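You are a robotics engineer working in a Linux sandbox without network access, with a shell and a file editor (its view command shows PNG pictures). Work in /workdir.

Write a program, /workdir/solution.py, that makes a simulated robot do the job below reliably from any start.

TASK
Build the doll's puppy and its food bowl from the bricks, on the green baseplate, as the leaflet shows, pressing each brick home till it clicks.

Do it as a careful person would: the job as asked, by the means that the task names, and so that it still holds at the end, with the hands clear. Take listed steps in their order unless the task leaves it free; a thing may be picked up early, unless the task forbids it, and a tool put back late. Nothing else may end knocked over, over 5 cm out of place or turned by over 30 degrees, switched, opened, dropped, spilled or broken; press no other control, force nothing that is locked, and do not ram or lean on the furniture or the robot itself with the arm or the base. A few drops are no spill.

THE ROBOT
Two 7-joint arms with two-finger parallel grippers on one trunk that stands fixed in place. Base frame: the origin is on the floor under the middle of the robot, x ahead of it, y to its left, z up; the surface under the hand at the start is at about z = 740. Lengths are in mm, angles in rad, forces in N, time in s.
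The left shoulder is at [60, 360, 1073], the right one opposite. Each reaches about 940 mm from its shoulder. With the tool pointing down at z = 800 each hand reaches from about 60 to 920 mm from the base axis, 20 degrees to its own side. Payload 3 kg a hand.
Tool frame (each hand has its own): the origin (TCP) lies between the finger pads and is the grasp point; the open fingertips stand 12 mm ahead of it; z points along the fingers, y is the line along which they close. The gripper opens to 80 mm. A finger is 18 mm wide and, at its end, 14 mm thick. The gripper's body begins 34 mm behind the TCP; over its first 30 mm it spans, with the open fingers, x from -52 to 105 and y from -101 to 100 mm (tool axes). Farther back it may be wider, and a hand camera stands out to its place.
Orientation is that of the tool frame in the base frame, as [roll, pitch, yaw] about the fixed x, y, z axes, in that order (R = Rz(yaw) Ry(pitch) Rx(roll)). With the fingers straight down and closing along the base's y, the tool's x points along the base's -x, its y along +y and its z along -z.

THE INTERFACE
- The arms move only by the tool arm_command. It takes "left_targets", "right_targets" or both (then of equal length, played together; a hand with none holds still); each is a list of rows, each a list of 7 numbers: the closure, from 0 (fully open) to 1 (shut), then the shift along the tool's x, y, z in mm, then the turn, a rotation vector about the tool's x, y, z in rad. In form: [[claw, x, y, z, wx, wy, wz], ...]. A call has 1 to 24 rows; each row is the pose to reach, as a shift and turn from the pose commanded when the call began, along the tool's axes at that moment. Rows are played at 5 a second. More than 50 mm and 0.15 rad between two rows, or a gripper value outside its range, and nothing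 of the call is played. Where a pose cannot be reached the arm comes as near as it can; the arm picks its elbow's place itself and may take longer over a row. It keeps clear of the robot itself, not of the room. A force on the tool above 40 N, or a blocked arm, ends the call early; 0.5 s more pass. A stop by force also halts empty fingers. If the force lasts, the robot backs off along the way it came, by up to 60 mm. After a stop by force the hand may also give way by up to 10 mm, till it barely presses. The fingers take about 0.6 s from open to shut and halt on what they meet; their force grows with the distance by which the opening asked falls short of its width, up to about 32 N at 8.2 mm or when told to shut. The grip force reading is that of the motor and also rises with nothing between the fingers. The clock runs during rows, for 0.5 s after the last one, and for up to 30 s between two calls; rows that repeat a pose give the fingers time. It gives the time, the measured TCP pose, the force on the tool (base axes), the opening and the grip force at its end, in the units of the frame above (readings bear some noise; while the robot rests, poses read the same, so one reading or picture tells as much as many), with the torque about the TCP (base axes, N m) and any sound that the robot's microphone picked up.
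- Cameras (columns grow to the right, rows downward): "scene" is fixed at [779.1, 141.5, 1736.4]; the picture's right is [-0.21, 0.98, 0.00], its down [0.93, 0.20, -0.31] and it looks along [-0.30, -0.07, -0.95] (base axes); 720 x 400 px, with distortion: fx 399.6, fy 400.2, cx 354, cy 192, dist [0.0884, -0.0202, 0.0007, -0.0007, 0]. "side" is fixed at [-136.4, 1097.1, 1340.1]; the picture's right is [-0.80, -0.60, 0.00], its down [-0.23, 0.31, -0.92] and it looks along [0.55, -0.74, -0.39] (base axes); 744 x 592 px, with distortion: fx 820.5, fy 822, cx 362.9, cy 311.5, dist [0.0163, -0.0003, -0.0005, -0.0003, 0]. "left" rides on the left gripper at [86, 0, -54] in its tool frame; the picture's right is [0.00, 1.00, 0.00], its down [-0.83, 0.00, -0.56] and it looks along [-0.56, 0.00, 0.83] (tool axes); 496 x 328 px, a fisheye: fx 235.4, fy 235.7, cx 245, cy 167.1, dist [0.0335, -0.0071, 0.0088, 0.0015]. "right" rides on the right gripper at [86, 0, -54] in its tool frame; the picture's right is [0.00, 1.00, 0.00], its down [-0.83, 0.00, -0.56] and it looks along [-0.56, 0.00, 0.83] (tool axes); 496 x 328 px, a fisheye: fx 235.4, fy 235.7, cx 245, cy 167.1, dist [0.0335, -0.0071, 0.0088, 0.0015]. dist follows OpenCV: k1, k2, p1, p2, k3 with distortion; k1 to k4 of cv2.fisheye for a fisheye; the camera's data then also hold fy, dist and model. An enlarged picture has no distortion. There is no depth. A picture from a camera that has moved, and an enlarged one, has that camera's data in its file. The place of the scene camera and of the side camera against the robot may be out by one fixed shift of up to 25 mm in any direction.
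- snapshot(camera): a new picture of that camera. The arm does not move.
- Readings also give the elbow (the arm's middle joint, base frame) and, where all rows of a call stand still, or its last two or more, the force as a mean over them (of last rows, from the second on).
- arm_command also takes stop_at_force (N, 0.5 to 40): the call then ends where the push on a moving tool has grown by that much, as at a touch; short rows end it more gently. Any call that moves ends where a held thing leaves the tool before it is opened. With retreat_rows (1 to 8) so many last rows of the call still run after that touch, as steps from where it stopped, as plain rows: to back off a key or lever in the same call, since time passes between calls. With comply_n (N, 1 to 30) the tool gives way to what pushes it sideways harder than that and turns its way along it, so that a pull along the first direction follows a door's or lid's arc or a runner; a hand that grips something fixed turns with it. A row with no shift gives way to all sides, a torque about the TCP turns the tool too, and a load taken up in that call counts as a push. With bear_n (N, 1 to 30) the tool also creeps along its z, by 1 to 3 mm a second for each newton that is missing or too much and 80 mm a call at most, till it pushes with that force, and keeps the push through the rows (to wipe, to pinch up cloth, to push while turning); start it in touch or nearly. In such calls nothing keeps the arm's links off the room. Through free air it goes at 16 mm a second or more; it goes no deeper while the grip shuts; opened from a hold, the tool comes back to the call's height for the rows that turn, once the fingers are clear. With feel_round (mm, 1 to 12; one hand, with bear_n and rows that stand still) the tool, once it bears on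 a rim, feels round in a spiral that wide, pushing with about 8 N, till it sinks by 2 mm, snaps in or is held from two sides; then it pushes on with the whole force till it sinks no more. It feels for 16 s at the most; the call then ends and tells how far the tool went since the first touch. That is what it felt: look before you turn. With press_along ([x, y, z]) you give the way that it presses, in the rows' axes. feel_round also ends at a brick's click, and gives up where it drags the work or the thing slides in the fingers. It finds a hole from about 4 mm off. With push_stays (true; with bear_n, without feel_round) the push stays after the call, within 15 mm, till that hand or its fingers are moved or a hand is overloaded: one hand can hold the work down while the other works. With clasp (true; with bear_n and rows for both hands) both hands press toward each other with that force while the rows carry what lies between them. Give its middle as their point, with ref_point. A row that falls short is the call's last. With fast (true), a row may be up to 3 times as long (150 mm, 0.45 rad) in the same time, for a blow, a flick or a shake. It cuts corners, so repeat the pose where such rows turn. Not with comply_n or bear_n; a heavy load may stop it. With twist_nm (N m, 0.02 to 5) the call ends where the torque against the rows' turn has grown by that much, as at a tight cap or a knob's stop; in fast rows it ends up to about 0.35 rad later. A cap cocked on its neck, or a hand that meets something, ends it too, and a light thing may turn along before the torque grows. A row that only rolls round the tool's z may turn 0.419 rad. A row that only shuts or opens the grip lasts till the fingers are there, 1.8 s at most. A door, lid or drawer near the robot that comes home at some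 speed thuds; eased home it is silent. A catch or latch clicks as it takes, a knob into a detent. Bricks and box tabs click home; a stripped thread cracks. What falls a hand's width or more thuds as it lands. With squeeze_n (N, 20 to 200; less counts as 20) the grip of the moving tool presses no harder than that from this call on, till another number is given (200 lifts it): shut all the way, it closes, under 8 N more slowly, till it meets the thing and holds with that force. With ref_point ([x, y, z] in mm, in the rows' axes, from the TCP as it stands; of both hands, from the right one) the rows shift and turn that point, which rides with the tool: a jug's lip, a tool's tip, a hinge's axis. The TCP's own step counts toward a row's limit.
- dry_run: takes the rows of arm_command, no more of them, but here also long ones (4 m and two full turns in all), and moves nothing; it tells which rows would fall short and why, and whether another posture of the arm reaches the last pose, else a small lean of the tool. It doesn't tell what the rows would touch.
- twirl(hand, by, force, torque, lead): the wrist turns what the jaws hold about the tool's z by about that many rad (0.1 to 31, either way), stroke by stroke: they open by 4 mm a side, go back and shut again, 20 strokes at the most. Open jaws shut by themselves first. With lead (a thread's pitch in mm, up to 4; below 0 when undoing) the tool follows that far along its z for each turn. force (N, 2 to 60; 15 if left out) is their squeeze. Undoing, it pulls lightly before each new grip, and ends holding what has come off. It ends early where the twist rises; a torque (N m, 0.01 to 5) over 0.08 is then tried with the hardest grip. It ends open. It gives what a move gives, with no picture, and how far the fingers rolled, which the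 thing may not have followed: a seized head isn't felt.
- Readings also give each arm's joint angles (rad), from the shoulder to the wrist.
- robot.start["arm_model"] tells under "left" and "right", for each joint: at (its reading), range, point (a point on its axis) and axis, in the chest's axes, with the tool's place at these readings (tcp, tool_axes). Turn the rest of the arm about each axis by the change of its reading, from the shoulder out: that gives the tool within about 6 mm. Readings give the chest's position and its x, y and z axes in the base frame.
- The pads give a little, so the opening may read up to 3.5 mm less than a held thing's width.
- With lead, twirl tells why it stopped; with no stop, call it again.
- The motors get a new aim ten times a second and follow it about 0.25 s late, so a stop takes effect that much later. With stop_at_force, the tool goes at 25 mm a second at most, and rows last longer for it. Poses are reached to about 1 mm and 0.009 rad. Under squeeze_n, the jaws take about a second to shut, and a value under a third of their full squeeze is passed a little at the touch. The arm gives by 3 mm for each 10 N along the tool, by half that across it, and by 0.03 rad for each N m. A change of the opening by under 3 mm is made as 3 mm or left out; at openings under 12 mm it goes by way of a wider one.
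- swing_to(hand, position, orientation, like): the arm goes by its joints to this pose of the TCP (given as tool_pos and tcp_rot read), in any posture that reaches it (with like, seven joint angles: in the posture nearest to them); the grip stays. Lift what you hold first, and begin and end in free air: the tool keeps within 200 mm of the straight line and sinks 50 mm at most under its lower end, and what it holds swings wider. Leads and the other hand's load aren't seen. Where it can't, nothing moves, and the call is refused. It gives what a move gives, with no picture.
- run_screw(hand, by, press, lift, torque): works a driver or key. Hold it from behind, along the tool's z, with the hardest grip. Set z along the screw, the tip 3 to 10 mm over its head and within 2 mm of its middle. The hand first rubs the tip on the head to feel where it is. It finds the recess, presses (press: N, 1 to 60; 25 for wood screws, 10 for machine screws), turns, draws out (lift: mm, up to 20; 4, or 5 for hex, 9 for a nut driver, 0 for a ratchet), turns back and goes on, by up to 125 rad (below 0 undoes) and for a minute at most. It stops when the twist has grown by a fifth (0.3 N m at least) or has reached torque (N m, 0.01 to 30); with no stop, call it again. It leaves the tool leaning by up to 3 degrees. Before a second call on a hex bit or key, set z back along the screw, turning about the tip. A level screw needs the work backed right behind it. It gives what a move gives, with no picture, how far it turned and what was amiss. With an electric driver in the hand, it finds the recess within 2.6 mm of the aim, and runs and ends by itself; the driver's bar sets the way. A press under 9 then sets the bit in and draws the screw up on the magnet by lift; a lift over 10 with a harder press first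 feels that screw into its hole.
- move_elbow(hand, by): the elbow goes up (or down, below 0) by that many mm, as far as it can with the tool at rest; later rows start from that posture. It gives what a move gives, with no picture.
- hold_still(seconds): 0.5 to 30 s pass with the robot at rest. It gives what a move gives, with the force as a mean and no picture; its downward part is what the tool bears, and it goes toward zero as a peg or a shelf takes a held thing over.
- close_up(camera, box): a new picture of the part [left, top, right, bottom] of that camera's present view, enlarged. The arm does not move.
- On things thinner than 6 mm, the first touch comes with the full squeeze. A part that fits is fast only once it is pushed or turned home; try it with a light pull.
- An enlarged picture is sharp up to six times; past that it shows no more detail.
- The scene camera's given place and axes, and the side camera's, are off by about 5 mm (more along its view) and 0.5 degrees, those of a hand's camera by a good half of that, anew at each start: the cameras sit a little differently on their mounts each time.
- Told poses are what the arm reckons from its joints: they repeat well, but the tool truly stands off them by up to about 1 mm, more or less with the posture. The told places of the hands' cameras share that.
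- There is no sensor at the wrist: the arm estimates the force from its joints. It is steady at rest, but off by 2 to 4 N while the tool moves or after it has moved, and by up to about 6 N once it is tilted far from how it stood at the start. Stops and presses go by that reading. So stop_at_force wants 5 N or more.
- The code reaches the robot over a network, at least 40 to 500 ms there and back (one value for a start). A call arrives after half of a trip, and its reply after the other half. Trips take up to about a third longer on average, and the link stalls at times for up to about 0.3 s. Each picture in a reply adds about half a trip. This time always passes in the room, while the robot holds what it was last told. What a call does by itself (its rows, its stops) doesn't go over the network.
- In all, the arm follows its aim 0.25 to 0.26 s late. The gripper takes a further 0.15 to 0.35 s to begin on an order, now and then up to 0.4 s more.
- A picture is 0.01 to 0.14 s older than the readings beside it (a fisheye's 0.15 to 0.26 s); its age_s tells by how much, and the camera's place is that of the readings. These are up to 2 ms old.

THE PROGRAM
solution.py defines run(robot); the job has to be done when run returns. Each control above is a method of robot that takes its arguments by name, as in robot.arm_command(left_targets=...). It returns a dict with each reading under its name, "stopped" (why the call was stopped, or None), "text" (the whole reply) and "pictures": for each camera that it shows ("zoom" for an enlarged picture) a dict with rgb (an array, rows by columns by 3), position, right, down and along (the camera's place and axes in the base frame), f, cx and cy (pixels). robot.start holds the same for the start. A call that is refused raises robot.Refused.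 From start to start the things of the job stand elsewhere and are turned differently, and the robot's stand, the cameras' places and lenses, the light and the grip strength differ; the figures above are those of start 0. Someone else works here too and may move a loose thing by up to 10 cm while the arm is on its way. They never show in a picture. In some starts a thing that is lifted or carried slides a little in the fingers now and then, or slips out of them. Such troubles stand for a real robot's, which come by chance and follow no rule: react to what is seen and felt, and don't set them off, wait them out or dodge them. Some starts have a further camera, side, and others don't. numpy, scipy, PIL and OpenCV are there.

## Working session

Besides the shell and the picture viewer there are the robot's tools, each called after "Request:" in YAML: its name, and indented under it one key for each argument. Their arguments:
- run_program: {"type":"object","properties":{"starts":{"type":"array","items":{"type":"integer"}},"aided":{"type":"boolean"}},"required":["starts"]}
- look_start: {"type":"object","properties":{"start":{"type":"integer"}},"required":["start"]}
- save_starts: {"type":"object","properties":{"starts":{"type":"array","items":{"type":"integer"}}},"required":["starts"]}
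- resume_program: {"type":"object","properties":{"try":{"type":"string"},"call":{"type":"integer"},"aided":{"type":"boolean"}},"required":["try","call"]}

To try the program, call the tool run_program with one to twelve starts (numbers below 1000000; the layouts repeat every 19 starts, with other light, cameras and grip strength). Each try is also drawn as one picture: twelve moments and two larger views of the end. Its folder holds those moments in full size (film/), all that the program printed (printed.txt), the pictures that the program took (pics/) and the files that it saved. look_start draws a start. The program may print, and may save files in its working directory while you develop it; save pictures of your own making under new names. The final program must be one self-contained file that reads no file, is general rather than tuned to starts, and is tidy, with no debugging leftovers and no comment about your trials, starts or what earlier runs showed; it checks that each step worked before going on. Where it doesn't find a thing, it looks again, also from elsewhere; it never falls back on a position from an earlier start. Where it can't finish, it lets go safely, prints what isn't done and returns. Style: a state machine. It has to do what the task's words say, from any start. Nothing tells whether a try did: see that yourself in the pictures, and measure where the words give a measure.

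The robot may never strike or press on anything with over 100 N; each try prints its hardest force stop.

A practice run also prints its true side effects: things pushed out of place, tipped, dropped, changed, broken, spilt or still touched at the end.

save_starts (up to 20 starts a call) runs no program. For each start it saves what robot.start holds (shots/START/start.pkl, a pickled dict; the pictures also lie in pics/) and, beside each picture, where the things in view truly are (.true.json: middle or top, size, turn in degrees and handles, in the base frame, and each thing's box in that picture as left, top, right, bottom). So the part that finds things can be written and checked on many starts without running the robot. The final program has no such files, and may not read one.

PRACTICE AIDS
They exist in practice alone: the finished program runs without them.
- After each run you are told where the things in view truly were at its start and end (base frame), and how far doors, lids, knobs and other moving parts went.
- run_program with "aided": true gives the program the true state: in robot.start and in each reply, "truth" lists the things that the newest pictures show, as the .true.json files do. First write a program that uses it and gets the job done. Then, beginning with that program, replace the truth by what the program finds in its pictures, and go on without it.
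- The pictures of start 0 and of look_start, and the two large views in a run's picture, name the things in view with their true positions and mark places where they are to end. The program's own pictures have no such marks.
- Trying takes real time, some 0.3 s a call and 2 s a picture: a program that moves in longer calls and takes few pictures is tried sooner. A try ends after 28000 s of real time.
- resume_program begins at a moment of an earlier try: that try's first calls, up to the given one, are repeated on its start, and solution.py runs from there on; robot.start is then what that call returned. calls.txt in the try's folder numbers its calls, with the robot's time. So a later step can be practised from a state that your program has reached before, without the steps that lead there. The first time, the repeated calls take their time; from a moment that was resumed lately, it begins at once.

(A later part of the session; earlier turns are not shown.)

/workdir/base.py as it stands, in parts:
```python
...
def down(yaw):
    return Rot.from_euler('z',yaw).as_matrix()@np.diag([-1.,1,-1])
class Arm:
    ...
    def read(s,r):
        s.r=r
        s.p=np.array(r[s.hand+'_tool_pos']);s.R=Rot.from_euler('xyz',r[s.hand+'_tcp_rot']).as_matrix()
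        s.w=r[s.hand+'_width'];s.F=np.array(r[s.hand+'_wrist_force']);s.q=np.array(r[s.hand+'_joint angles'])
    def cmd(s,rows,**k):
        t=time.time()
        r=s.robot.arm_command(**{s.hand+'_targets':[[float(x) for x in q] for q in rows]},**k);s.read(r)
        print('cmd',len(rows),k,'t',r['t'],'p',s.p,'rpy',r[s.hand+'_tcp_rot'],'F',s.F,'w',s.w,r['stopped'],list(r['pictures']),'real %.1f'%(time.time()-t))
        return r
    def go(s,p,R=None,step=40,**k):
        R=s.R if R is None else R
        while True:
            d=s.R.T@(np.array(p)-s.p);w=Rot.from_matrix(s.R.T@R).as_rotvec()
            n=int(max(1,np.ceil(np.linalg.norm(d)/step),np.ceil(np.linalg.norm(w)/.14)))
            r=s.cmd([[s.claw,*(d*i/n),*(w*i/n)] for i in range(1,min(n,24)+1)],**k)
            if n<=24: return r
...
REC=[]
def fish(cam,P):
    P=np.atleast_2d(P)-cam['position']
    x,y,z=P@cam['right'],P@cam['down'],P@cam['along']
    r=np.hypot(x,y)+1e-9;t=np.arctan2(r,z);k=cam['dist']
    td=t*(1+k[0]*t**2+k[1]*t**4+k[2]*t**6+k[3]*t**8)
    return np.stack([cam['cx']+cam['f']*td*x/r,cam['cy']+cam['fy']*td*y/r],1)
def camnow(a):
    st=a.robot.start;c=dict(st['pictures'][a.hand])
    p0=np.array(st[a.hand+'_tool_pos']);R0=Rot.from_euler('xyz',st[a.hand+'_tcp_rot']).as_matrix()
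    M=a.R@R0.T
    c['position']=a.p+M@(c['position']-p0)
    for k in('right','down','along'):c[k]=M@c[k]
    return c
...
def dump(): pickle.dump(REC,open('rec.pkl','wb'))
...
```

```bash
cd /workdir; cut -c1-250 runs/004_start0/printed.txt | head -112 | sed 's/real .*//'; cat > mont.py <<'EOF'
import sys,glob
from PIL import Image,ImageDraw
def mont(files,out,cols=4,size=372):
    rows=(len(files)+cols-1)//cols
    o=Image.new('RGB',(cols*size,rows*size))
    for n,f in enumerate(files):
        i=Image.open(f).convert('RGB');i.thumbnail((size,size),Image.LANCZOS)
        ImageDraw.Draw(i).text((2,2),f.split('/')[-1],fill=(255,255,0))
        o.paste(i,(size*(n%cols),size*(n//cols)))
    o.save(out)
if __name__=='__main__':
    mont(sys.argv[3:],'/workdir/v/m.png',int(sys.argv[1]),int(sys.argv[2]))
EOF
python3 mont.py 4 372 $(ls runs/004_start0/0*.png | head -12)
```

```text
cmd 8 {} t 2.3 p [480.1 119.9 800.6] rpy [3.14, -0.002, 3.142] F [-0.1  2.7 -0.4] w 39.9 None [] 
cmd 1 {} t 3.2 p [479.9 119.8 761.9] rpy [3.141, -0.002, 3.142] F [-2.   1.9 -0.4] w 39.9 None [] 
cmd 1 {'stop_at_force': 5} t 4.5 p [479.9 119.6 752.3] rpy [3.141, 0.0, 3.142] F [-0.3  2.1  1. ] w 39.9 stopped in row 1 (left hand): the force on the tool passed its limit at 40 N (the readings are from after the stop); the commanded pose is now th
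     | stops so far: 1, the hardest at 40 N | stopped in row 1 (left hand): the force on the tool passed its limit at 40 N (the readings are from after the stop); the commanded pose is now the measured one
     | stops so far: 1, the hardest at 40 N
[480.  119.7 752.5] [-0.2  2.2  1. ]
cmd 2 {} t 8.0 p [479.7 120.6 829.8] rpy [3.141, 0.0, 3.142] F [0.7 3.9 0. ] w 39.9 None [] 
cmd 4 {} t 9.6 p [554.2 224.2 830. ] rpy [-3.138, -0.003, -3.007] F [ 0.6  2.3 -2. ] w 52.1 None [] 
cmd 2 {} t 11.1 p [553.9 225.7 759.2] rpy [-3.141, 0.002, -2.997] F [-0.1  1.2 -0.2] w 52.1 None [] 
cmd 1 {} t 12.0 p [554.4 224.6 758.1] rpy [-3.141, 0.002, -2.997] F [-0.7  1.5 -0.7] w 52.1 None [] 
cmd 1 {} t 14.0 p [554.4 224.7 758.1] rpy [-3.141, 0.002, -2.997] F [-0.8  1.5 -0.8] w 31.0 None [] 
     | stops so far: 1, the hardest at 40 N
grasp 32.1
cmd 3 {} t 15.8 p [554.2 224.8 859.2] rpy [3.14, 0.0, -3.006] F [-0.4  2.5 -1.4] w 31.0 None [] 
cmd 13 {} t 19.5 p [517.   47.2 825. ] rpy [-3.14, -0.002, 1.536] F [-0.7  2.3 -0.4] w 31.0 None [] 
cmd 2 {} t 20.6 p [515.8  46.3 774.7] rpy [3.141, 0.0, 1.54] F [0.1 2.2 1.2] w 31.0 None [] 
cmd 1 {} t 21.5 p [517.3  47.9 775.2] rpy [-3.14, 0.0, 1.531] F [0.3 1.5 0.7] w 31.0 None [] 
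   T green base plate [515.0, -1.0, 745.0] -92.0 0
   T white two-by-two brick [517.0, 48.0, 769.0] 178.0 0
seat at [516.68  46.97 764.9 ]
cmd 1 {'stop_at_force': 5} t 23.4 p [516.8  47.1 767.2] rpy [-3.14, -0.002, 1.531] F [0.2 2.5 1.2] w 31.0 stopped in row 1 (left hand): the force on the tool changed by as much as was asked; the commanded pose now lies on the row's line, as far along
     | stops so far: 1, the hardest at 40 N | stopped in row 1 (left hand): the force on the tool changed by as much as was asked; the commanded pose now lies on the row's line, as far along as the tool got
   T green base plate [515.0, -1.0, 745.0] -92.0 0
   T white two-by-two brick [517.0, 47.0, 761.0] 178.0 0
cmd 5 {'bear_n': 10} t 25.5 p [517.3  46.7 767.2] rpy [-3.141, 0.0, 1.531] F [-1.8  3.6 10. ] w 31.0 None [] 
     | stops so far: 1, the hardest at 40 N
cmd 5 {'bear_n': 15} t 27.2 p [517.2  46.5 764.2] rpy [3.14, 0.0, 1.531] F [-1.7  5.5 12.9] w 31.0 None [] 
     | heard: click | stops so far: 1, the hardest at 40 N
   T green base plate [516.0, -1.0, 745.0] -92.0 0
   T white two-by-two brick [517.0, 47.0, 758.0] 178.0 0
cmd 1 {} t 29.4 p [517.3  46.5 764.2] rpy [3.141, 0.0, 1.531] F [-0.1  1.8  1.1] w 43.9 None [] 
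     | stops so far: 1, the hardest at 40 N
cmd 2 {} t 30.7 p [515.8  47.2 829. ] rpy [3.141, 0.0, 1.539] F [0.7 1.1 0.6] w 43.9 None [] 
   T green base plate [516.0, -1.0, 745.0] -92.0 0
   T white two-by-two brick [517.0, 47.0, 758.0] 178.0 0
cmd 8 {} t 33.5 p [575.5 158.3 830.1] rpy [-3.135, 0.0, 2.548] F [-1.6  0.4 -1.3] w 51.8 None [] 
cmd 2 {} t 35.0 p [574.6 158.  758.4] rpy [3.135, -0.004, 2.546] F [-0.5  2.7 -0.2] w 51.8 None [] 
cmd 1 {} t 36.0 p [575.4 158.  758.4] rpy [3.141, 0.003, 2.545] F [-0.8  2.7 -0.9] w 51.8 None [] 
cmd 1 {} t 38.2 p [575.5 158.2 758.3] rpy [3.14, 0.004, 2.551] F [-0.8  2.5 -0.7] w 31.0 None [] 
     | stops so far: 1, the hardest at 40 N
grasp 32.3
cmd 3 {} t 40.1 p [574.8 158.1 860.5] rpy [-3.138, 0.002, 2.552] F [-0.9  3.2 -1.8] w 31.0 None [] 
cmd 8 {} t 42.8 p [516.2  47.  843.6] rpy [-3.14, -0.004, 1.536] F [0.8 2.4 0.3] w 31.0 None [] 
cmd 2 {} t 43.9 p [517.1  47.  794.2] rpy [-3.141, -0.002, 1.529] F [0.4 2.8 0.5] w 31.0 None [] 
cmd 1 {} t 44.9 p [516.9  47.2 794. ] rpy [3.14, 0.007, 1.538] F [0.4 2.9 0.3] w 31.0 None [] 
   T green base plate [516.0, -1.0, 745.0] -92.0 0
   T white two-by-two brick [517.0, 47.0, 758.0] 178.0 0
   T orange two-by-two brick [517.0, 48.0, 788.0] 88.0 0
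seat at [516.68  46.97 784.1 ]
cmd 1 {} t 46.2 p [516.5  46.6 790.5] rpy [3.14, 0.007, 1.536] F [0.5 3.3 0.8] w 31.0 None [] 
     | stops so far: 1, the hardest at 40 N
cmd 1 {} t 47.1 p [516.4  46.8 788.8] rpy [3.14, 0.007, 1.538] F [0.4 2.9 0.8] w 31.0 None [] 
     | stops so far: 1, the hardest at 40 N
cmd 1 {} t 48.2 p [516.8  47.  787.8] rpy [3.14, 0.007, 1.538] F [0.4 2.7 1.5] w 31.0 None [] 
     | stops so far: 1, the hardest at 40 N
cmd 1 {} t 49.1 p [516.9  47.  787.7] rpy [3.14, 0.005, 1.538] F [-0.9  3.5  6.3] w 31.0 None [] 
     | stops so far: 1, the hardest at 40 N
cmd 1 {} t 50.0 p [517.1  46.7 786.6] rpy [3.14, 0.007, 1.538] F [-2.4  4.2 10.4] w 31.0 None [] 
     | stops so far: 1, the hardest at 40 N
cmd 1 {} t 50.9 p [517.   46.6 786.6] rpy [3.138, 0.007, 1.538] F [-0.3  5.  10.6] w 31.0 None [] 
     | stops so far: 1, the hardest at 40 N
cmd 1 {} t 51.9 p [517.1  46.5 786.2] rpy [3.138, 0.005, 1.536] F [-2.5  4.7 12.6] w 31.0 None [] 
     | stops so far: 1, the hardest at 40 N
cmd 1 {} t 52.8 p [517.3  46.7 783.9] rpy [3.136, 0.009, 1.535] F [ 0.2  2.8 12.2] w 31.0 None [] 
     | stops so far: 1, the hardest at 40 N
   T green base plate [515.0, -1.0, 745.0] -92.0 0
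   T white two-by-two brick [517.0, 47.0, 758.0] 178.0 0
   T orange two-by-two brick [517.0, 47.0, 778.0] 88.0 0
cmd 1 {} t 55.0 p [517.   46.8 783.9] rpy [3.136, 0.007, 1.535] F [0.6 2.4 1.4] w 43.9 None [] 
     | stops so far: 1, the hardest at 40 N
cmd 2 {} t 56.1 p [516.3  47.4 849.3] rpy [-3.136, -0.005, 1.538] F [-0.8  2.3 -1.4] w 43.9 None [] 
   T green base plate [515.0, -1.0, 745.0] -92.0 0
   T white two-by-two brick [517.0, 47.0, 758.0] 178.0 0
   T orange two-by-two brick [517.0, 47.0, 778.0] 88.0 0
cmd 5 {} t 58.4 p [426.2 -96.7 830.7] rpy [-3.14, -0.003, 1.817] F [-0.3  1.4  0.2] w 51.8 None [] 
cmd 2 {} t 60.0 p [426.2 -95.9 758.8] rpy [3.138, 0.003, 1.815] F [-1.5  2.9  0.7] w 51.8 None [] 
cmd 1 {} t 60.9 p [426.2 -96.  758.8] rpy [-3.136, 0.004, 1.815] F [-1.3  2.4  0.2] w 51.8 None [] 
cmd 1 {} t 63.2 p [426.2 -95.9 758.7] rpy [-3.136, 0.004, 1.815] F [-1.3  2.5  0.1] w 31.0 None [] 
     | stops so far: 1, the hardest at 40 N
grasp 32.0
cmd 3 {} t 64.9 p [425.5 -96.7 859.6] rpy [-3.142, -0.003, 1.815] F [ 0.3  2.  -1.9] w 31.0 None [] 
cmd 4 {} t 67.0 p [517.6 -16.5 825.3] rpy [3.138, 0.0, 1.541] F [-0.8  1.9  0.2] w 31.0 None [] 
cmd 2 {} t 68.1 p [516.9 -17.9 775.1] rpy [3.138, 0.0, 1.532] F [-1.6  3.9  0.4] w 31.0 None [] 
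cmd 1 {} t 69.0 p [516.5 -16.8 774.9] rpy [-3.134, 0.0, 1.532] F [-1.7  3.2 -0.1] w 31.0 None [] 
   T green base plate [515.0, -1.0, 745.0] -92.0 0
   T white two-by-two brick [516.0, -16.0, 768.0] 178.0 0
seat at [516.94 -16.99 764.9 ]
cmd 1 {} t 70.4 p [517.9 -16.2 769.9] rpy [3.138, -0.002, 1.541] F [-1.   2.4  0.3] w 31.0 None [] 
     | stops so far: 1, the hardest at 40 N
cmd 10 {'bear_n': 25, 'feel_round': 3} t 87.7 p [516.7 -20.1 769. ] rpy [3.136, 0.002, 1.522] F [3.6 2.1 6.8] w 31.0 None [] 
     | the left tool went since the first touch: [-0.9, -2.9, 0.0] | stops so far: 1, the hardest at 40 N
   T green base plate [514.0, -2.0, 745.0] -93.0 0
   T white two-by-two brick [517.0, -20.0, 762.0] 178.0 0
cmd 1 {} t 89.7 p [516.5 -20.  768.9] rpy [3.138, 0.002, 1.522] F [1.5 2.6 0.7] w 43.9 None [] 
     | stops so far: 1, the hardest at 40 N
cmd 2 {} t 90.9 p [516.1 -17.  831.6] rpy [-3.14, 0.0, 1.553] F [-0.4  2.2 -0.4] w 43.9 None [] 
   T green base plate [514.0, -2.0, 745.0] -93.0 0
   T white two-by-two brick [517.0, -20.0, 762.0] 178.0 1
cmd 6 {} t 93.3 p [627.4 -25.9 830.4] rpy [3.137, -0.002, 2.36] F [-0.4  2.5  0.4] w 51.8 None [] 
cmd 2 {} t 94.8 p [628.8 -24.8 758.4] rpy [-3.138, -0.002, 2.349] F [0.6 1.4 0.3] w 51.8 None [] 
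cmd 1 {} t 95.8 p [627.3 -24.7 758.2] rpy [3.137, 0.003, 2.356] F [ 0.6  1.  -0.8] w 51.8 None [] 
cmd 1 {} t 98.0 p [627.3 -24.7 758. ] rpy [3.138, 0.003, 2.356] F [ 0.7  1.  -0.9] w 31.0 None [] 
     | stops so far: 1, the hardest at 40 N
grasp 31.7
cmd 3 {} t 99.8 p [628.5 -23.9 860. ] rpy [-3.138, 0.002, 2.358] F [ 0.7  2.  -0.6] w 31.0 None [] 
cmd 6 {} t 102.2 p [514.3 -15.7 844.7] rpy [-3.14, 0.0, 1.538] F [1.3 0.2 0.2] w 31.0 None [] 
cmd 2 {} t 103.3 p [514.4 -16.2 794.3] rpy [3.14, -0.002, 1.538] F [-0.9  1.   1.2] w 31.0 None [] 
cmd 1 {} t 104.2 p [514.4 -16.  793.8] rpy [3.14, -0.003, 1.538] F [-1.5  0.7  1.3] w 31.0 None [] 
   T green base plate [514.0, -2.0, 745.0] -93.0 0
   T orange two-by-two brick [514.0, -16.0, 788.0] -1.0 0
   T white two-by-two brick [517.0, -20.0, 762.0] 178.0 1
seat at [514.44 -15.49 784.1 ]
```

View /workdir/v/m.png

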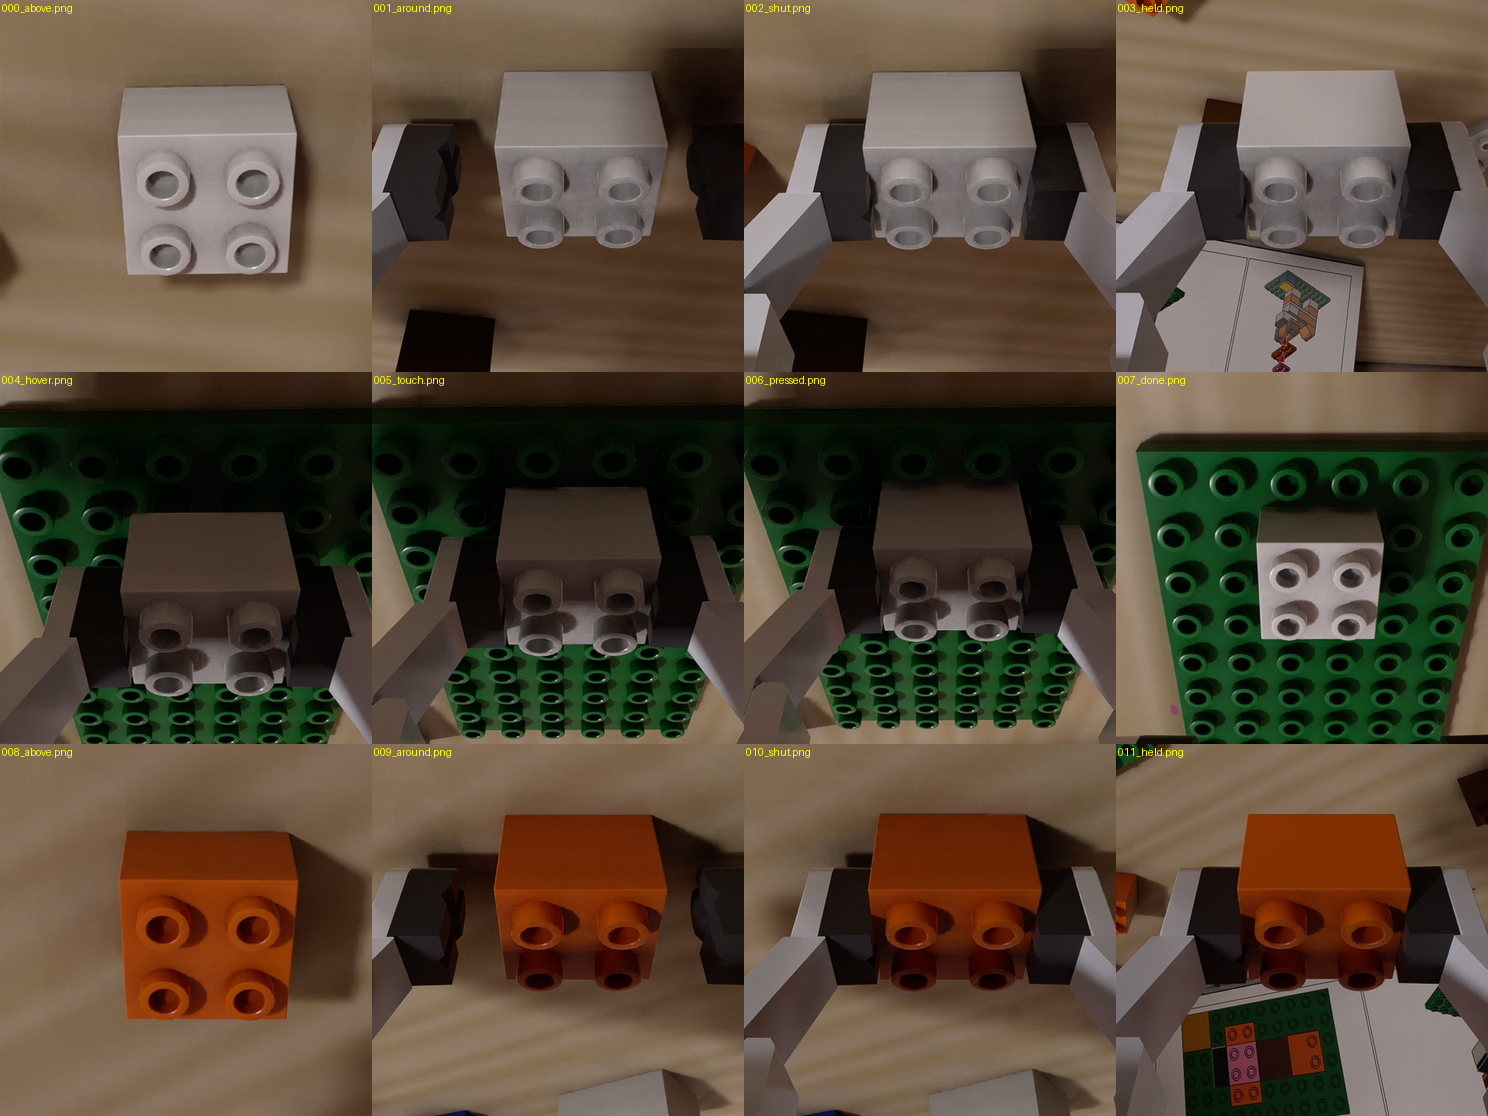

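```bash
cd /workdir
cat > e3.py <<'EOF'
def run(robot):
    a=Arm(robot,'left')
    C=[a.p.copy(),a.R.copy()]
    def mv(p,R=None,hold=0,n=None,tag=''):
        R=C[1] if R is None else R
        d=C[1].T@(np.array(p)-C[0]);w=Rot.from_matrix(C[1].T@R).as_rotvec()
        n=n or int(max(1,np.ceil(np.linalg.norm(d)/40),np.ceil(np.linalg.norm(w)/.14)))
        rows=[[0,*(d*i/n),*(w*i/n)] for i in range(1,n+1)];rows+=[rows[-1]]*hold
        r=robot.arm_command(left_targets=[[float(x) for x in q] for q in rows]);a.read(r)
        step=np.array(p)-C[0];C[0]=np.array(p,float);C[1]=R
        print(tag,'step',step,'n',n,'hold',hold,'err',a.p-C[0],'rot',1000*Rot.from_matrix(a.R@R.T).as_rotvec(),'F',a.F)
    mv([600,100,900],down(-1.5))
    mv([600,100,900]);mv([600,100,900],hold=5);mv([600,100,900])
    mv([600,100,850]);mv([600,100,850]);mv([600,100,850],hold=10)
    for ax in range(3):
        for s in (.3,.3,.3,.3,-.3,-.3,-.3,-.3,1,1,-1,-1,3,-3):
            e=np.zeros(3);e[ax]=s;mv(C[0]+e)
    for k in range(3):
        mv(C[0]+[0,0,20]);mv(C[0]-[0,0,10]);mv(C[0]-[0,0,5]);mv(C[0]-[0,0,5])
    for k in range(2):
        mv(C[0]+[0,0,20],hold=3);mv(C[0]-[0,0,10],n=5,hold=3);mv(C[0]-[0,0,5],n=5,hold=3);mv(C[0]-[0,0,5],n=5,hold=3)
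    for s in (.005,.005,.005,-.005,-.005,-.005,.02,-.02):
        mv(C[0],Rot.from_euler('z',s).as_matrix()@C[1],tag='yaw %.3f'%s)
EOF
cat base.py e3.py > solution.py; echo "    print('.'*3000)" >> solution.py
```

```text
(no output)
```

Request:
run_program:
  starts: [0]

```text
start 0: the program ran to its end; ended at 85 s after 77 calls; force stops 0; side effects: none; picture: runs/005_start0/film.png
truly, at the start (base frame, mm): green base plate middle [515.0, -1.0, 745.0], turned -92.0 degrees; white two-by-two brick middle [478.0, -201.0, 752.0], turned -103.0 degrees; white two-by-two brick middle [554.0, 225.0, 752.0], turned -82.0 degrees; orange two-by-two brick middle [575.0, 158.0, 752.0], turned 146.0 degrees; orange two-by-two brick middle [628.0, -25.0, 752.0], turned 45.0 degrees; blue two-by-two brick middle [697.0, 10.0, 752.0], turned 172.0 degrees; yellow two-by-two building tile middle [678.0, -105.0, 743.0], turned 102.0 degrees; white two-by-six building plate middle [660.0, 362.0, 745.0], turned -41.0 degrees; orange two-by-four brick middle [568.0, -157.0, 752.0], turned 1.0 degrees; white two-by-two brick middle [426.0, -96.0, 752.0], turned -166.0 degrees; brown two-by-two building tile middle [531.0, 363.0, 743.0], turned 177.0 degrees; orange two-by-two sloped brick middle [515.0, 283.0, 752.0], turned -138.0 degrees; red two-by-two building plate middle [400.0, 18.0, 745.0], turned -73.0 degrees; white two-by-three brick middle [708.0, 95.0, 752.0], turned -91.0 degrees; orange two-by-four building plate middle [453.0, 204.0, 745.0], turned -159.0 degrees; black one-by-two building tile middle [712.0, 473.0, 743.0], turned 57.0 degrees
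truly, at the end (base frame, mm): green base plate middle [515.0, -1.0, 745.0], turned -92.0 degrees; white two-by-two brick middle [478.0, -201.0, 752.0], turned -103.0 degrees; white two-by-two brick middle [554.0, 225.0, 752.0], turned -82.0 degrees; orange two-by-two brick middle [575.0, 158.0, 752.0], turned 146.0 degrees; orange two-by-two brick middle [628.0, -25.0, 752.0], turned 45.0 degrees; blue two-by-two brick middle [697.0, 10.0, 752.0], turned 172.0 degrees; yellow two-by-two building tile middle [678.0, -105.0, 743.0], turned 102.0 degrees; white two-by-six building plate middle [660.0, 362.0, 745.0], turned -41.0 degrees; orange two-by-four brick middle [568.0, -157.0, 752.0], turned 1.0 degrees; white two-by-two brick middle [426.0, -96.0, 752.0], turned -166.0 degrees; brown two-by-two building tile middle [531.0, 363.0, 743.0], turned 177.0 degrees; orange two-by-two sloped brick middle [515.0, 283.0, 752.0], turned -138.0 degrees; red two-by-two building plate middle [400.0, 18.0, 745.0], turned -73.0 degrees; white two-by-three brick middle [708.0, 95.0, 752.0], turned -91.0 degrees; orange two-by-four building plate middle [453.0, 204.0, 745.0], turned -159.0 degrees; black one-by-two building tile middle [712.0, 473.0, 743.0], turned 57.0 degrees
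................................................................................................................................................................................................................................................................................................................................................................................................................................................................................................................................................................................................................................................................................................................................................................................................................................................................................................................................................................................................................................................................................................................................................................................................................................................................................................................................................................................................................................................................................................................................................................................................................................................................................................................................................................................................................................................................................................................................................................................................................................................................................................................................................................................................................................................................................................................................................................................................................................................................................................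...................................................................................................
```

```bash
cd /workdir; cut -c1-150 runs/005_start0/printed.txt | sed 's/  */ /g' | head -90
```

```text
 step [ 130.3 -106.7 -184.5] n 11 hold 0 err [ 0.2 -0.7 0. ] rot [ 3.74 3.86 -2.59] F [-0.3 1.5 1.8]
 step [0. 0. 0.] n 1 hold 0 err [ 0. -0.4 -0.1] rot [1.74 3.73 2.41] F [-0.5 1.3 1.4]
 step [0. 0. 0.] n 1 hold 5 err [ 0. -0.4 -0.1] rot [1.74 3.73 2.41] F [-0.4 1.3 1.4]
 step [0. 0. 0.] n 1 hold 0 err [ 0. -0.4 -0.1] rot [1.74 3.73 2.41] F [-0.5 1.3 1.4]
 step [ 0. 0. -50.] n 2 hold 0 err [ 0.2 -0.5 0.5] rot [1.74 3.73 2.41] F [-1.2 1. 1.1]
 step [0. 0. 0.] n 1 hold 0 err [ 0.1 -0.4 0.1] rot [1.74 3.73 2.41] F [-0.8 1.5 0.9]
 step [0. 0. 0.] n 1 hold 10 err [ 0.2 -0.4 0.1] rot [1.74 3.73 2.41] F [-0.7 1.6 0.9]
 step [0.3 0. 0. ] n 1 hold 0 err [-0.2 -0.4 0.1] rot [1.74 3.73 2.41] F [-0.7 1.5 0.9]
 step [0.3 0. 0. ] n 1 hold 0 err [-0.4 -0.4 0.1] rot [1.74 3.73 2.41] F [-0.7 1.7 0.9]
 step [0.3 0. 0. ] n 1 hold 0 err [ 0.2 -0.2 0.3] rot [1.74 3.73 2.41] F [-0.8 1.5 0.7]
 step [0.3 0. 0. ] n 1 hold 0 err [-0.2 -0.1 0.1] rot [1.74 3.73 2.41] F [-0.7 1.5 0.7]
 step [-0.3 0. 0. ] n 1 hold 0 err [ 0.1 -0.1 0.1] rot [1.74 3.73 2.41] F [-0.7 1.5 0.7]
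 step [-0.3 0. 0. ] n 1 hold 0 err [ 0.4 -0.2 0.1] rot [1.74 3.73 2.41] F [-0.8 1.4 0.8]
 step [-0.3 0. 0. ] n 1 hold 0 err [-0.4 -0.3 0.2] rot [1.74 3.73 2.41] F [0.5 1.6 0.6]
 step [-0.3 0. 0. ] n 1 hold 0 err [ 0.1 -0.3 0.3] rot [1.74 3.73 2.41] F [0.4 1.7 0.6]
 step [1. 0. 0.] n 1 hold 0 err [ 0.3 -0.1 0.5] rot [1.74 3.73 2.41] F [0.1 1.7 0.2]
 step [1. 0. 0.] n 1 hold 0 err [ 0.5 -0.8 0.3] rot [1.74 3.73 2.41] F [ 0.3 2.1 -0.3]
 step [-1. 0. 0.] n 1 hold 0 err [-0.1 0. -0.1] rot [1.74 3.73 2.41] F [1.7 1.4 0.1]
 step [-1. 0. 0.] n 1 hold 0 err [ 0.1 -0.2 0.2] rot [1.74 3.73 2.41] F [2. 1.8 0.1]
 step [3. 0. 0.] n 1 hold 0 err [ 0.5 -0.5 0.4] rot [1.74 3.73 2.41] F [-0.2 2.5 0.5]
 step [-3. 0. 0.] n 1 hold 0 err [ 0.3 -0.4 0.1] rot [1.74 3.73 2.41] F [0.8 2.6 0. ]
 step [0. 0.3 0. ] n 1 hold 0 err [ 0.4 -0.7 0. ] rot [1.74 3.73 2.41] F [0.7 2.6 0.1]
 step [0. 0.3 0. ] n 1 hold 0 err [0.1 0. 0.1] rot [1.74 3.73 2.41] F [0.7 2. 0.1]
 step [0. 0.3 0. ] n 1 hold 0 err [ 0.2 -0.4 0.3] rot [1.74 3.73 2.41] F [0.6 2. 0.1]
 step [0. 0.3 0. ] n 1 hold 0 err [ 0.2 -0.6 0.2] rot [1.74 3.73 2.41] F [0.6 2.1 0.2]
 step [ 0. -0.3 0. ] n 1 hold 0 err [ 0.2 -0.4 0.2] rot [1.74 3.73 2.41] F [0.6 2.1 0.2]
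 step [ 0. -0.3 0. ] n 1 hold 0 err [ 0.2 -0.1 0.2] rot [1.74 3.73 2.41] F [0.7 2. 0.1]
 step [ 0. -0.3 0. ] n 1 hold 0 err [0.2 0.2 0.2] rot [1.74 3.73 2.41] F [0.6 2. 0.1]
 step [ 0. -0.3 0. ] n 1 hold 0 err [ 0.4 -0.6 0.2] rot [1.74 3.73 2.41] F [0.7 2.4 0.2]
 step [0. 1. 0.] n 1 hold 0 err [ 0.1 -0.5 -0.2] rot [1.74 3.73 2.41] F [0.8 1.9 0.1]
 step [0. 1. 0.] n 1 hold 0 err [ 0.1 -0.5 0. ] rot [1.74 3.73 2.41] F [ 0.7 1.5 -0.1]
 step [ 0. -1. 0.] n 1 hold 0 err [ 0.3 -0.5 0.2] rot [1.74 3.73 2.41] F [ 0.8 2.3 -0.2]
 step [ 0. -1. 0.] n 1 hold 0 err [ 0.3 -0.6 0.2] rot [1.74 3.73 2.41] F [ 0.5 3.1 -0.2]
 step [0. 3. 0.] n 1 hold 0 err [-0.3 -1.1 -0.4] rot [1.74 3.73 2.41] F [ 0.6 2.7 -0.5]
 step [ 0. -3. 0.] n 1 hold 0 err [ 0.2 -0.3 -0.2] rot [1.74 3.73 2.41] F [ 0.4 3.5 -0.8]
 step [0. 0. 0.3] n 1 hold 0 err [ 0.1 -0.2 -0.6] rot [1.74 3.73 2.41] F [ 0.4 3.5 -0.7]
 step [0. 0. 0.3] n 1 hold 0 err [ 0.1 -0.1 0. ] rot [1.74 3.73 2.41] F [ 0.3 4. -1.2]
 step [0. 0. 0.3] n 1 hold 0 err [ 0.1 -0.1 -0.3] rot [1.74 3.73 2.41] F [ 0.3 4. -1.3]
 step [0. 0. 0.3] n 1 hold 0 err [ 0.1 -0.1 -0.6] rot [1.74 3.73 2.41] F [ 0.3 4. -1.3]
 step [ 0. 0. -0.3] n 1 hold 0 err [ 0.1 -0.1 -0.3] rot [1.74 3.73 2.41] F [ 0.3 3.9 -1.2]
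 step [ 0. 0. -0.3] n 1 hold 0 err [ 0.1 -0.1 0. ] rot [1.74 3.73 2.41] F [ 0.3 4. -1.3]
 step [ 0. 0. -0.3] n 1 hold 0 err [ 0.1 -0.1 0.3] rot [1.74 3.73 2.41] F [ 0.3 4. -1.3]
 step [ 0. 0. -0.3] n 1 hold 0 err [ 0. -0.1 -0.3] rot [1.74 3.73 2.41] F [ 0.6 3.6 -0.6]
 step [0. 0. 1.] n 1 hold 0 err [ 0. -0.1 -0.2] rot [1.74 3.73 2.41] F [-0.1 3.5 -1.1]
 step [0. 0. 1.] n 1 hold 0 err [ 0. 0. -0.2] rot [1.74 3.73 2.41] F [-0.2 3.6 -1.1]
 step [ 0. 0. -1.] n 1 hold 0 err [ 0.1 0. -0.3] rot [1.74 3.73 2.41] F [-0.1 3.9 -0.1]
 step [ 0. 0. -1.] n 1 hold 0 err [ 0. -0.1 -0.3] rot [1.74 3.73 2.41] F [ 0.1 3.5 -0.1]
 step [0. 0. 3.] n 1 hold 0 err [-0.1 -0.2 0.1] rot [1.74 3.73 2.41] F [ 0.3 3.2 -0.9]
 step [ 0. 0. -3.] n 1 hold 0 err [ 0.1 -0.2 0.6] rot [1.74 3.73 2.41] F [-0.2 2.6 0.4]
 step [ 0. 0. 20.] n 1 hold 0 err [ 0. -0.2 -0.8] rot [1.74 3.73 2.41] F [-0.8 2.5 -0.2]
 step [ 0. 0. -10.] n 1 hold 0 err [ 0.2 -0.4 0.5] rot [1.88 1.73 2.41] F [-0.4 1.1 0.8]
 step [ 0. 0. -5.] n 1 hold 0 err [ 0.1 -0.6 -0.1] rot [1.74 3.73 2.41] F [-0.7 1.3 2.2]
 step [ 0. 0. -5.] n 1 hold 0 err [ 0.1 -0.4 0. ] rot [1.74 3.73 2.41] F [-0.5 0.9 2.5]
 step [ 0. 0. 20.] n 1 hold 0 err [ 0.1 -0.6 -0.1] rot [1.74 3.73 2.41] F [-0.1 1.9 0.2]
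 step [ 0. 0. -10.] n 1 hold 0 err [ 0.3 -0.8 0.2] rot [1.74 3.73 2.41] F [-0.5 1.7 2.5]
 step [ 0. 0. -5.] n 1 hold 0 err [ 0.1 -0.6 -0.2] rot [1.74 3.73 2.41] F [0.4 1.8 2. ]
 step [ 0. 0. -5.] n 1 hold 0 err [ 0.2 -0.8 0.1] rot [1.74 3.73 2.41] F [0. 2.4 1. ]
 step [ 0. 0. 20.] n 1 hold 0 err [-0.2 -0.5 0.1] rot [1.74 3.73 2.41] F [-0.3 0.6 -1.2]
 step [ 0. 0. -10.] n 1 hold 0 err [ 0. -0.5 0. ] rot [1.74 3.73 2.41] F [-1.5 0.9 2. ]
 step [ 0. 0. -5.] n 1 hold 0 err [ 0.1 -0.7 0. ] rot [1.74 3.73 2.41] F [-1.1 1.8 2.1]
 step [ 0. 0. -5.] n 1 hold 0 err [ 0.2 -0.7 0.4] rot [1.74 3.73 2.41] F [-0.9 1.7 1.6]
 step [ 0. 0. 20.] n 1 hold 3 err [-0.2 -0.7 -0.5] rot [1.74 3.73 2.41] F [ 0.1 2.2 -0.3]
 step [ 0. 0. -10.] n 5 hold 3 err [-0.3 -0.7 0.2] rot [1.74 3.73 2.41] F [-0.3 0.2 1.6]
 step [ 0. 0. -5.] n 5 hold 3 err [-0.1 -0.9 0.4] rot [1.74 3.73 2.41] F [0.1 0.6 1.5]
 step [ 0. 0. -5.] n 5 hold 3 err [ 0.1 -0.8 0.6] rot [1.74 3.73 2.41] F [-0.8 1.5 0.9]
 step [ 0. 0. 20.] n 1 hold 3 err [ 0. -1. 0.2] rot [1.74 3.73 2.41] F [-0.8 2.2 -1.5]
 step [ 0. 0. -10.] n 5 hold 3 err [ 0. -0.9 0.1] rot [1.74 3.73 2.41] F [ 0.7 2.9 -0.2]
 step [ 0. 0. -5.] n 5 hold 3 err [ 0.1 -0.6 0.1] rot [1.74 3.73 2.41] F [ 1.3 3.9 -0.2]
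 step [ 0. 0. -5.] n 5 hold 3 err [-0.2 -0.7 0. ] rot [1.74 3.73 2.41] F [1.3 4.2 0.3]
yaw 0.005 step [0. 0. 0.] n 1 hold 0 err [-0.2 -0.7 0. ] rot [ 1.73 3.73 -2.59] F [1.3 4.2 0.3]
yaw 0.005 step [0. 0. 0.] n 1 hold 0 err [-0.3 -0.8 0. ] rot [1.7 3.74 1.41] F [0.7 3.9 0.5]
yaw 0.005 step [0. 0. 0.] n 1 hold 0 err [-0.2 -0.8 0. ] rot [ 1.69 3.75 -3.59] F [0.7 3.8 0.4]
yaw -0.005 step [0. 0. 0.] n 1 hold 0 err [-0.2 -0.8 0. ] rot [1.7 3.74 1.41] F [0.7 3.8 0.5]
yaw -0.005 step [0. 0. 0.] n 1 hold 0 err [-0.2 -0.7 0.1] rot [ 1.73 3.73 -4.59] F [0.5 4.2 0.3]
yaw -0.005 step [0. 0. 0.] n 1 hold 0 err [-0.3 -0.8 0. ] rot [1.74 3.73 2.41] F [0.5 4.2 0.3]
yaw 0.020 step [0. 0. 0.] n 1 hold 0 err [-0.3 -0.8 0. ] rot [1.67 3.76 0.41] F [0.5 3.9 0.2]
yaw -0.020 step [0. 0. 0.] n 1 hold 0 err [-0.2 -0.8 0.1] rot [1.74 3.73 0.41] F [-0.1 3.5 0.6]
......................................................................................................................................................
```

```bash
cd /workdir; cat > e4.py <<'EOF'
def rec(a,box,tag):
    r=a.robot.close_up(camera=a.hand,box=[float(b) for b in box]);p=r['pictures']['zoom']
    REC.append(dict(tag=tag,pic=p,p=a.p.copy(),R=a.R.copy(),w=a.w,hand=a.hand,truth=r.get('truth')))
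def run(robot):
    import builtins
    pr=builtins.print;builtins.print=lambda *a,**k:None
    arms={h:Arm(robot,h) for h in('left','right')}
    REC.append(dict(tag='start',start=robot.start))
    for h,s,y0 in(('left',1,270),('right',-1,-250)):
        a=arms[h]
        for k,(x,xs) in enumerate(((440,(310,520,730)),(690,(590,800,1030)))):
            a.go([x,y0,1060],down(0))
            c=camnow(a)
            ys=y0+np.array([-345,-115,115,345])
            for i in range(2):
                for j in range(3):
                    X,Y=np.meshgrid(np.linspace(xs[i],xs[i+1],5),np.linspace(ys[j],ys[j+1],5))
                    u=fish(c,np.stack([X.ravel(),Y.ravel(),0*X.ravel()+745],1))
                    rec(a,[max(0,u[:,0].min()),max(0,u[:,1].min()),min(496,u[:,0].max()),min(328,u[:,1].max())],f'survey_{h}{k}')
        a.go([420,s*380,1060],down(0))
    b=[t for t in robot.start['truth'] if 'green' in t['name']][0];bc=np.array(b['centre'])
    for h,s in(('left',1),('right',-1)):
        a=arms[h]
        if np.hypot(bc[0]-60,bc[1]-360*s)>760: continue
        a.go([bc[0]-40,bc[1],950],down(0))
        for yaw in (0,1.2,0,-1.2):
            R=down(yaw);p=bc+[0,0,110]+R@[25,0,0]
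            a.go(p,R)
            u=fish(camnow(a),bc)[0]
            rec(a,[u[0]-90,max(0,u[1]-90),u[0]+90,u[1]+90],'calib')
        a.go([bc[0]-40,bc[1],950],down(0))
        for cl in(0,.5,1):
            a.claw=cl;a.cmd([[cl,0,0,0,0,0,0]])
            rec(a,[125,200,365,300],'fingers')
        a.claw=0
        if robot.start['left_tool_pos'][0]==469.7 and h=='left':
            a.go(bc+[0,0,60],down(0))
            u=fish(camnow(a),bc)[0]
            for k in range(10):
                a.cmd([[0,0,.25,0,0,0,0]] if k<6 else [[0,0,0,0,0,0,.002]])
                rec(a,[u[0]-40,u[1]-40,u[0]+40,u[1]+40],'step')
            a.go([bc[0]-40,bc[1],950],down(0))
        a.go([420,s*380,1060],down(0))
    dump();builtins.print=pr
EOF
cat base.py e4.py > solution.py
```

```text
(no output)
```

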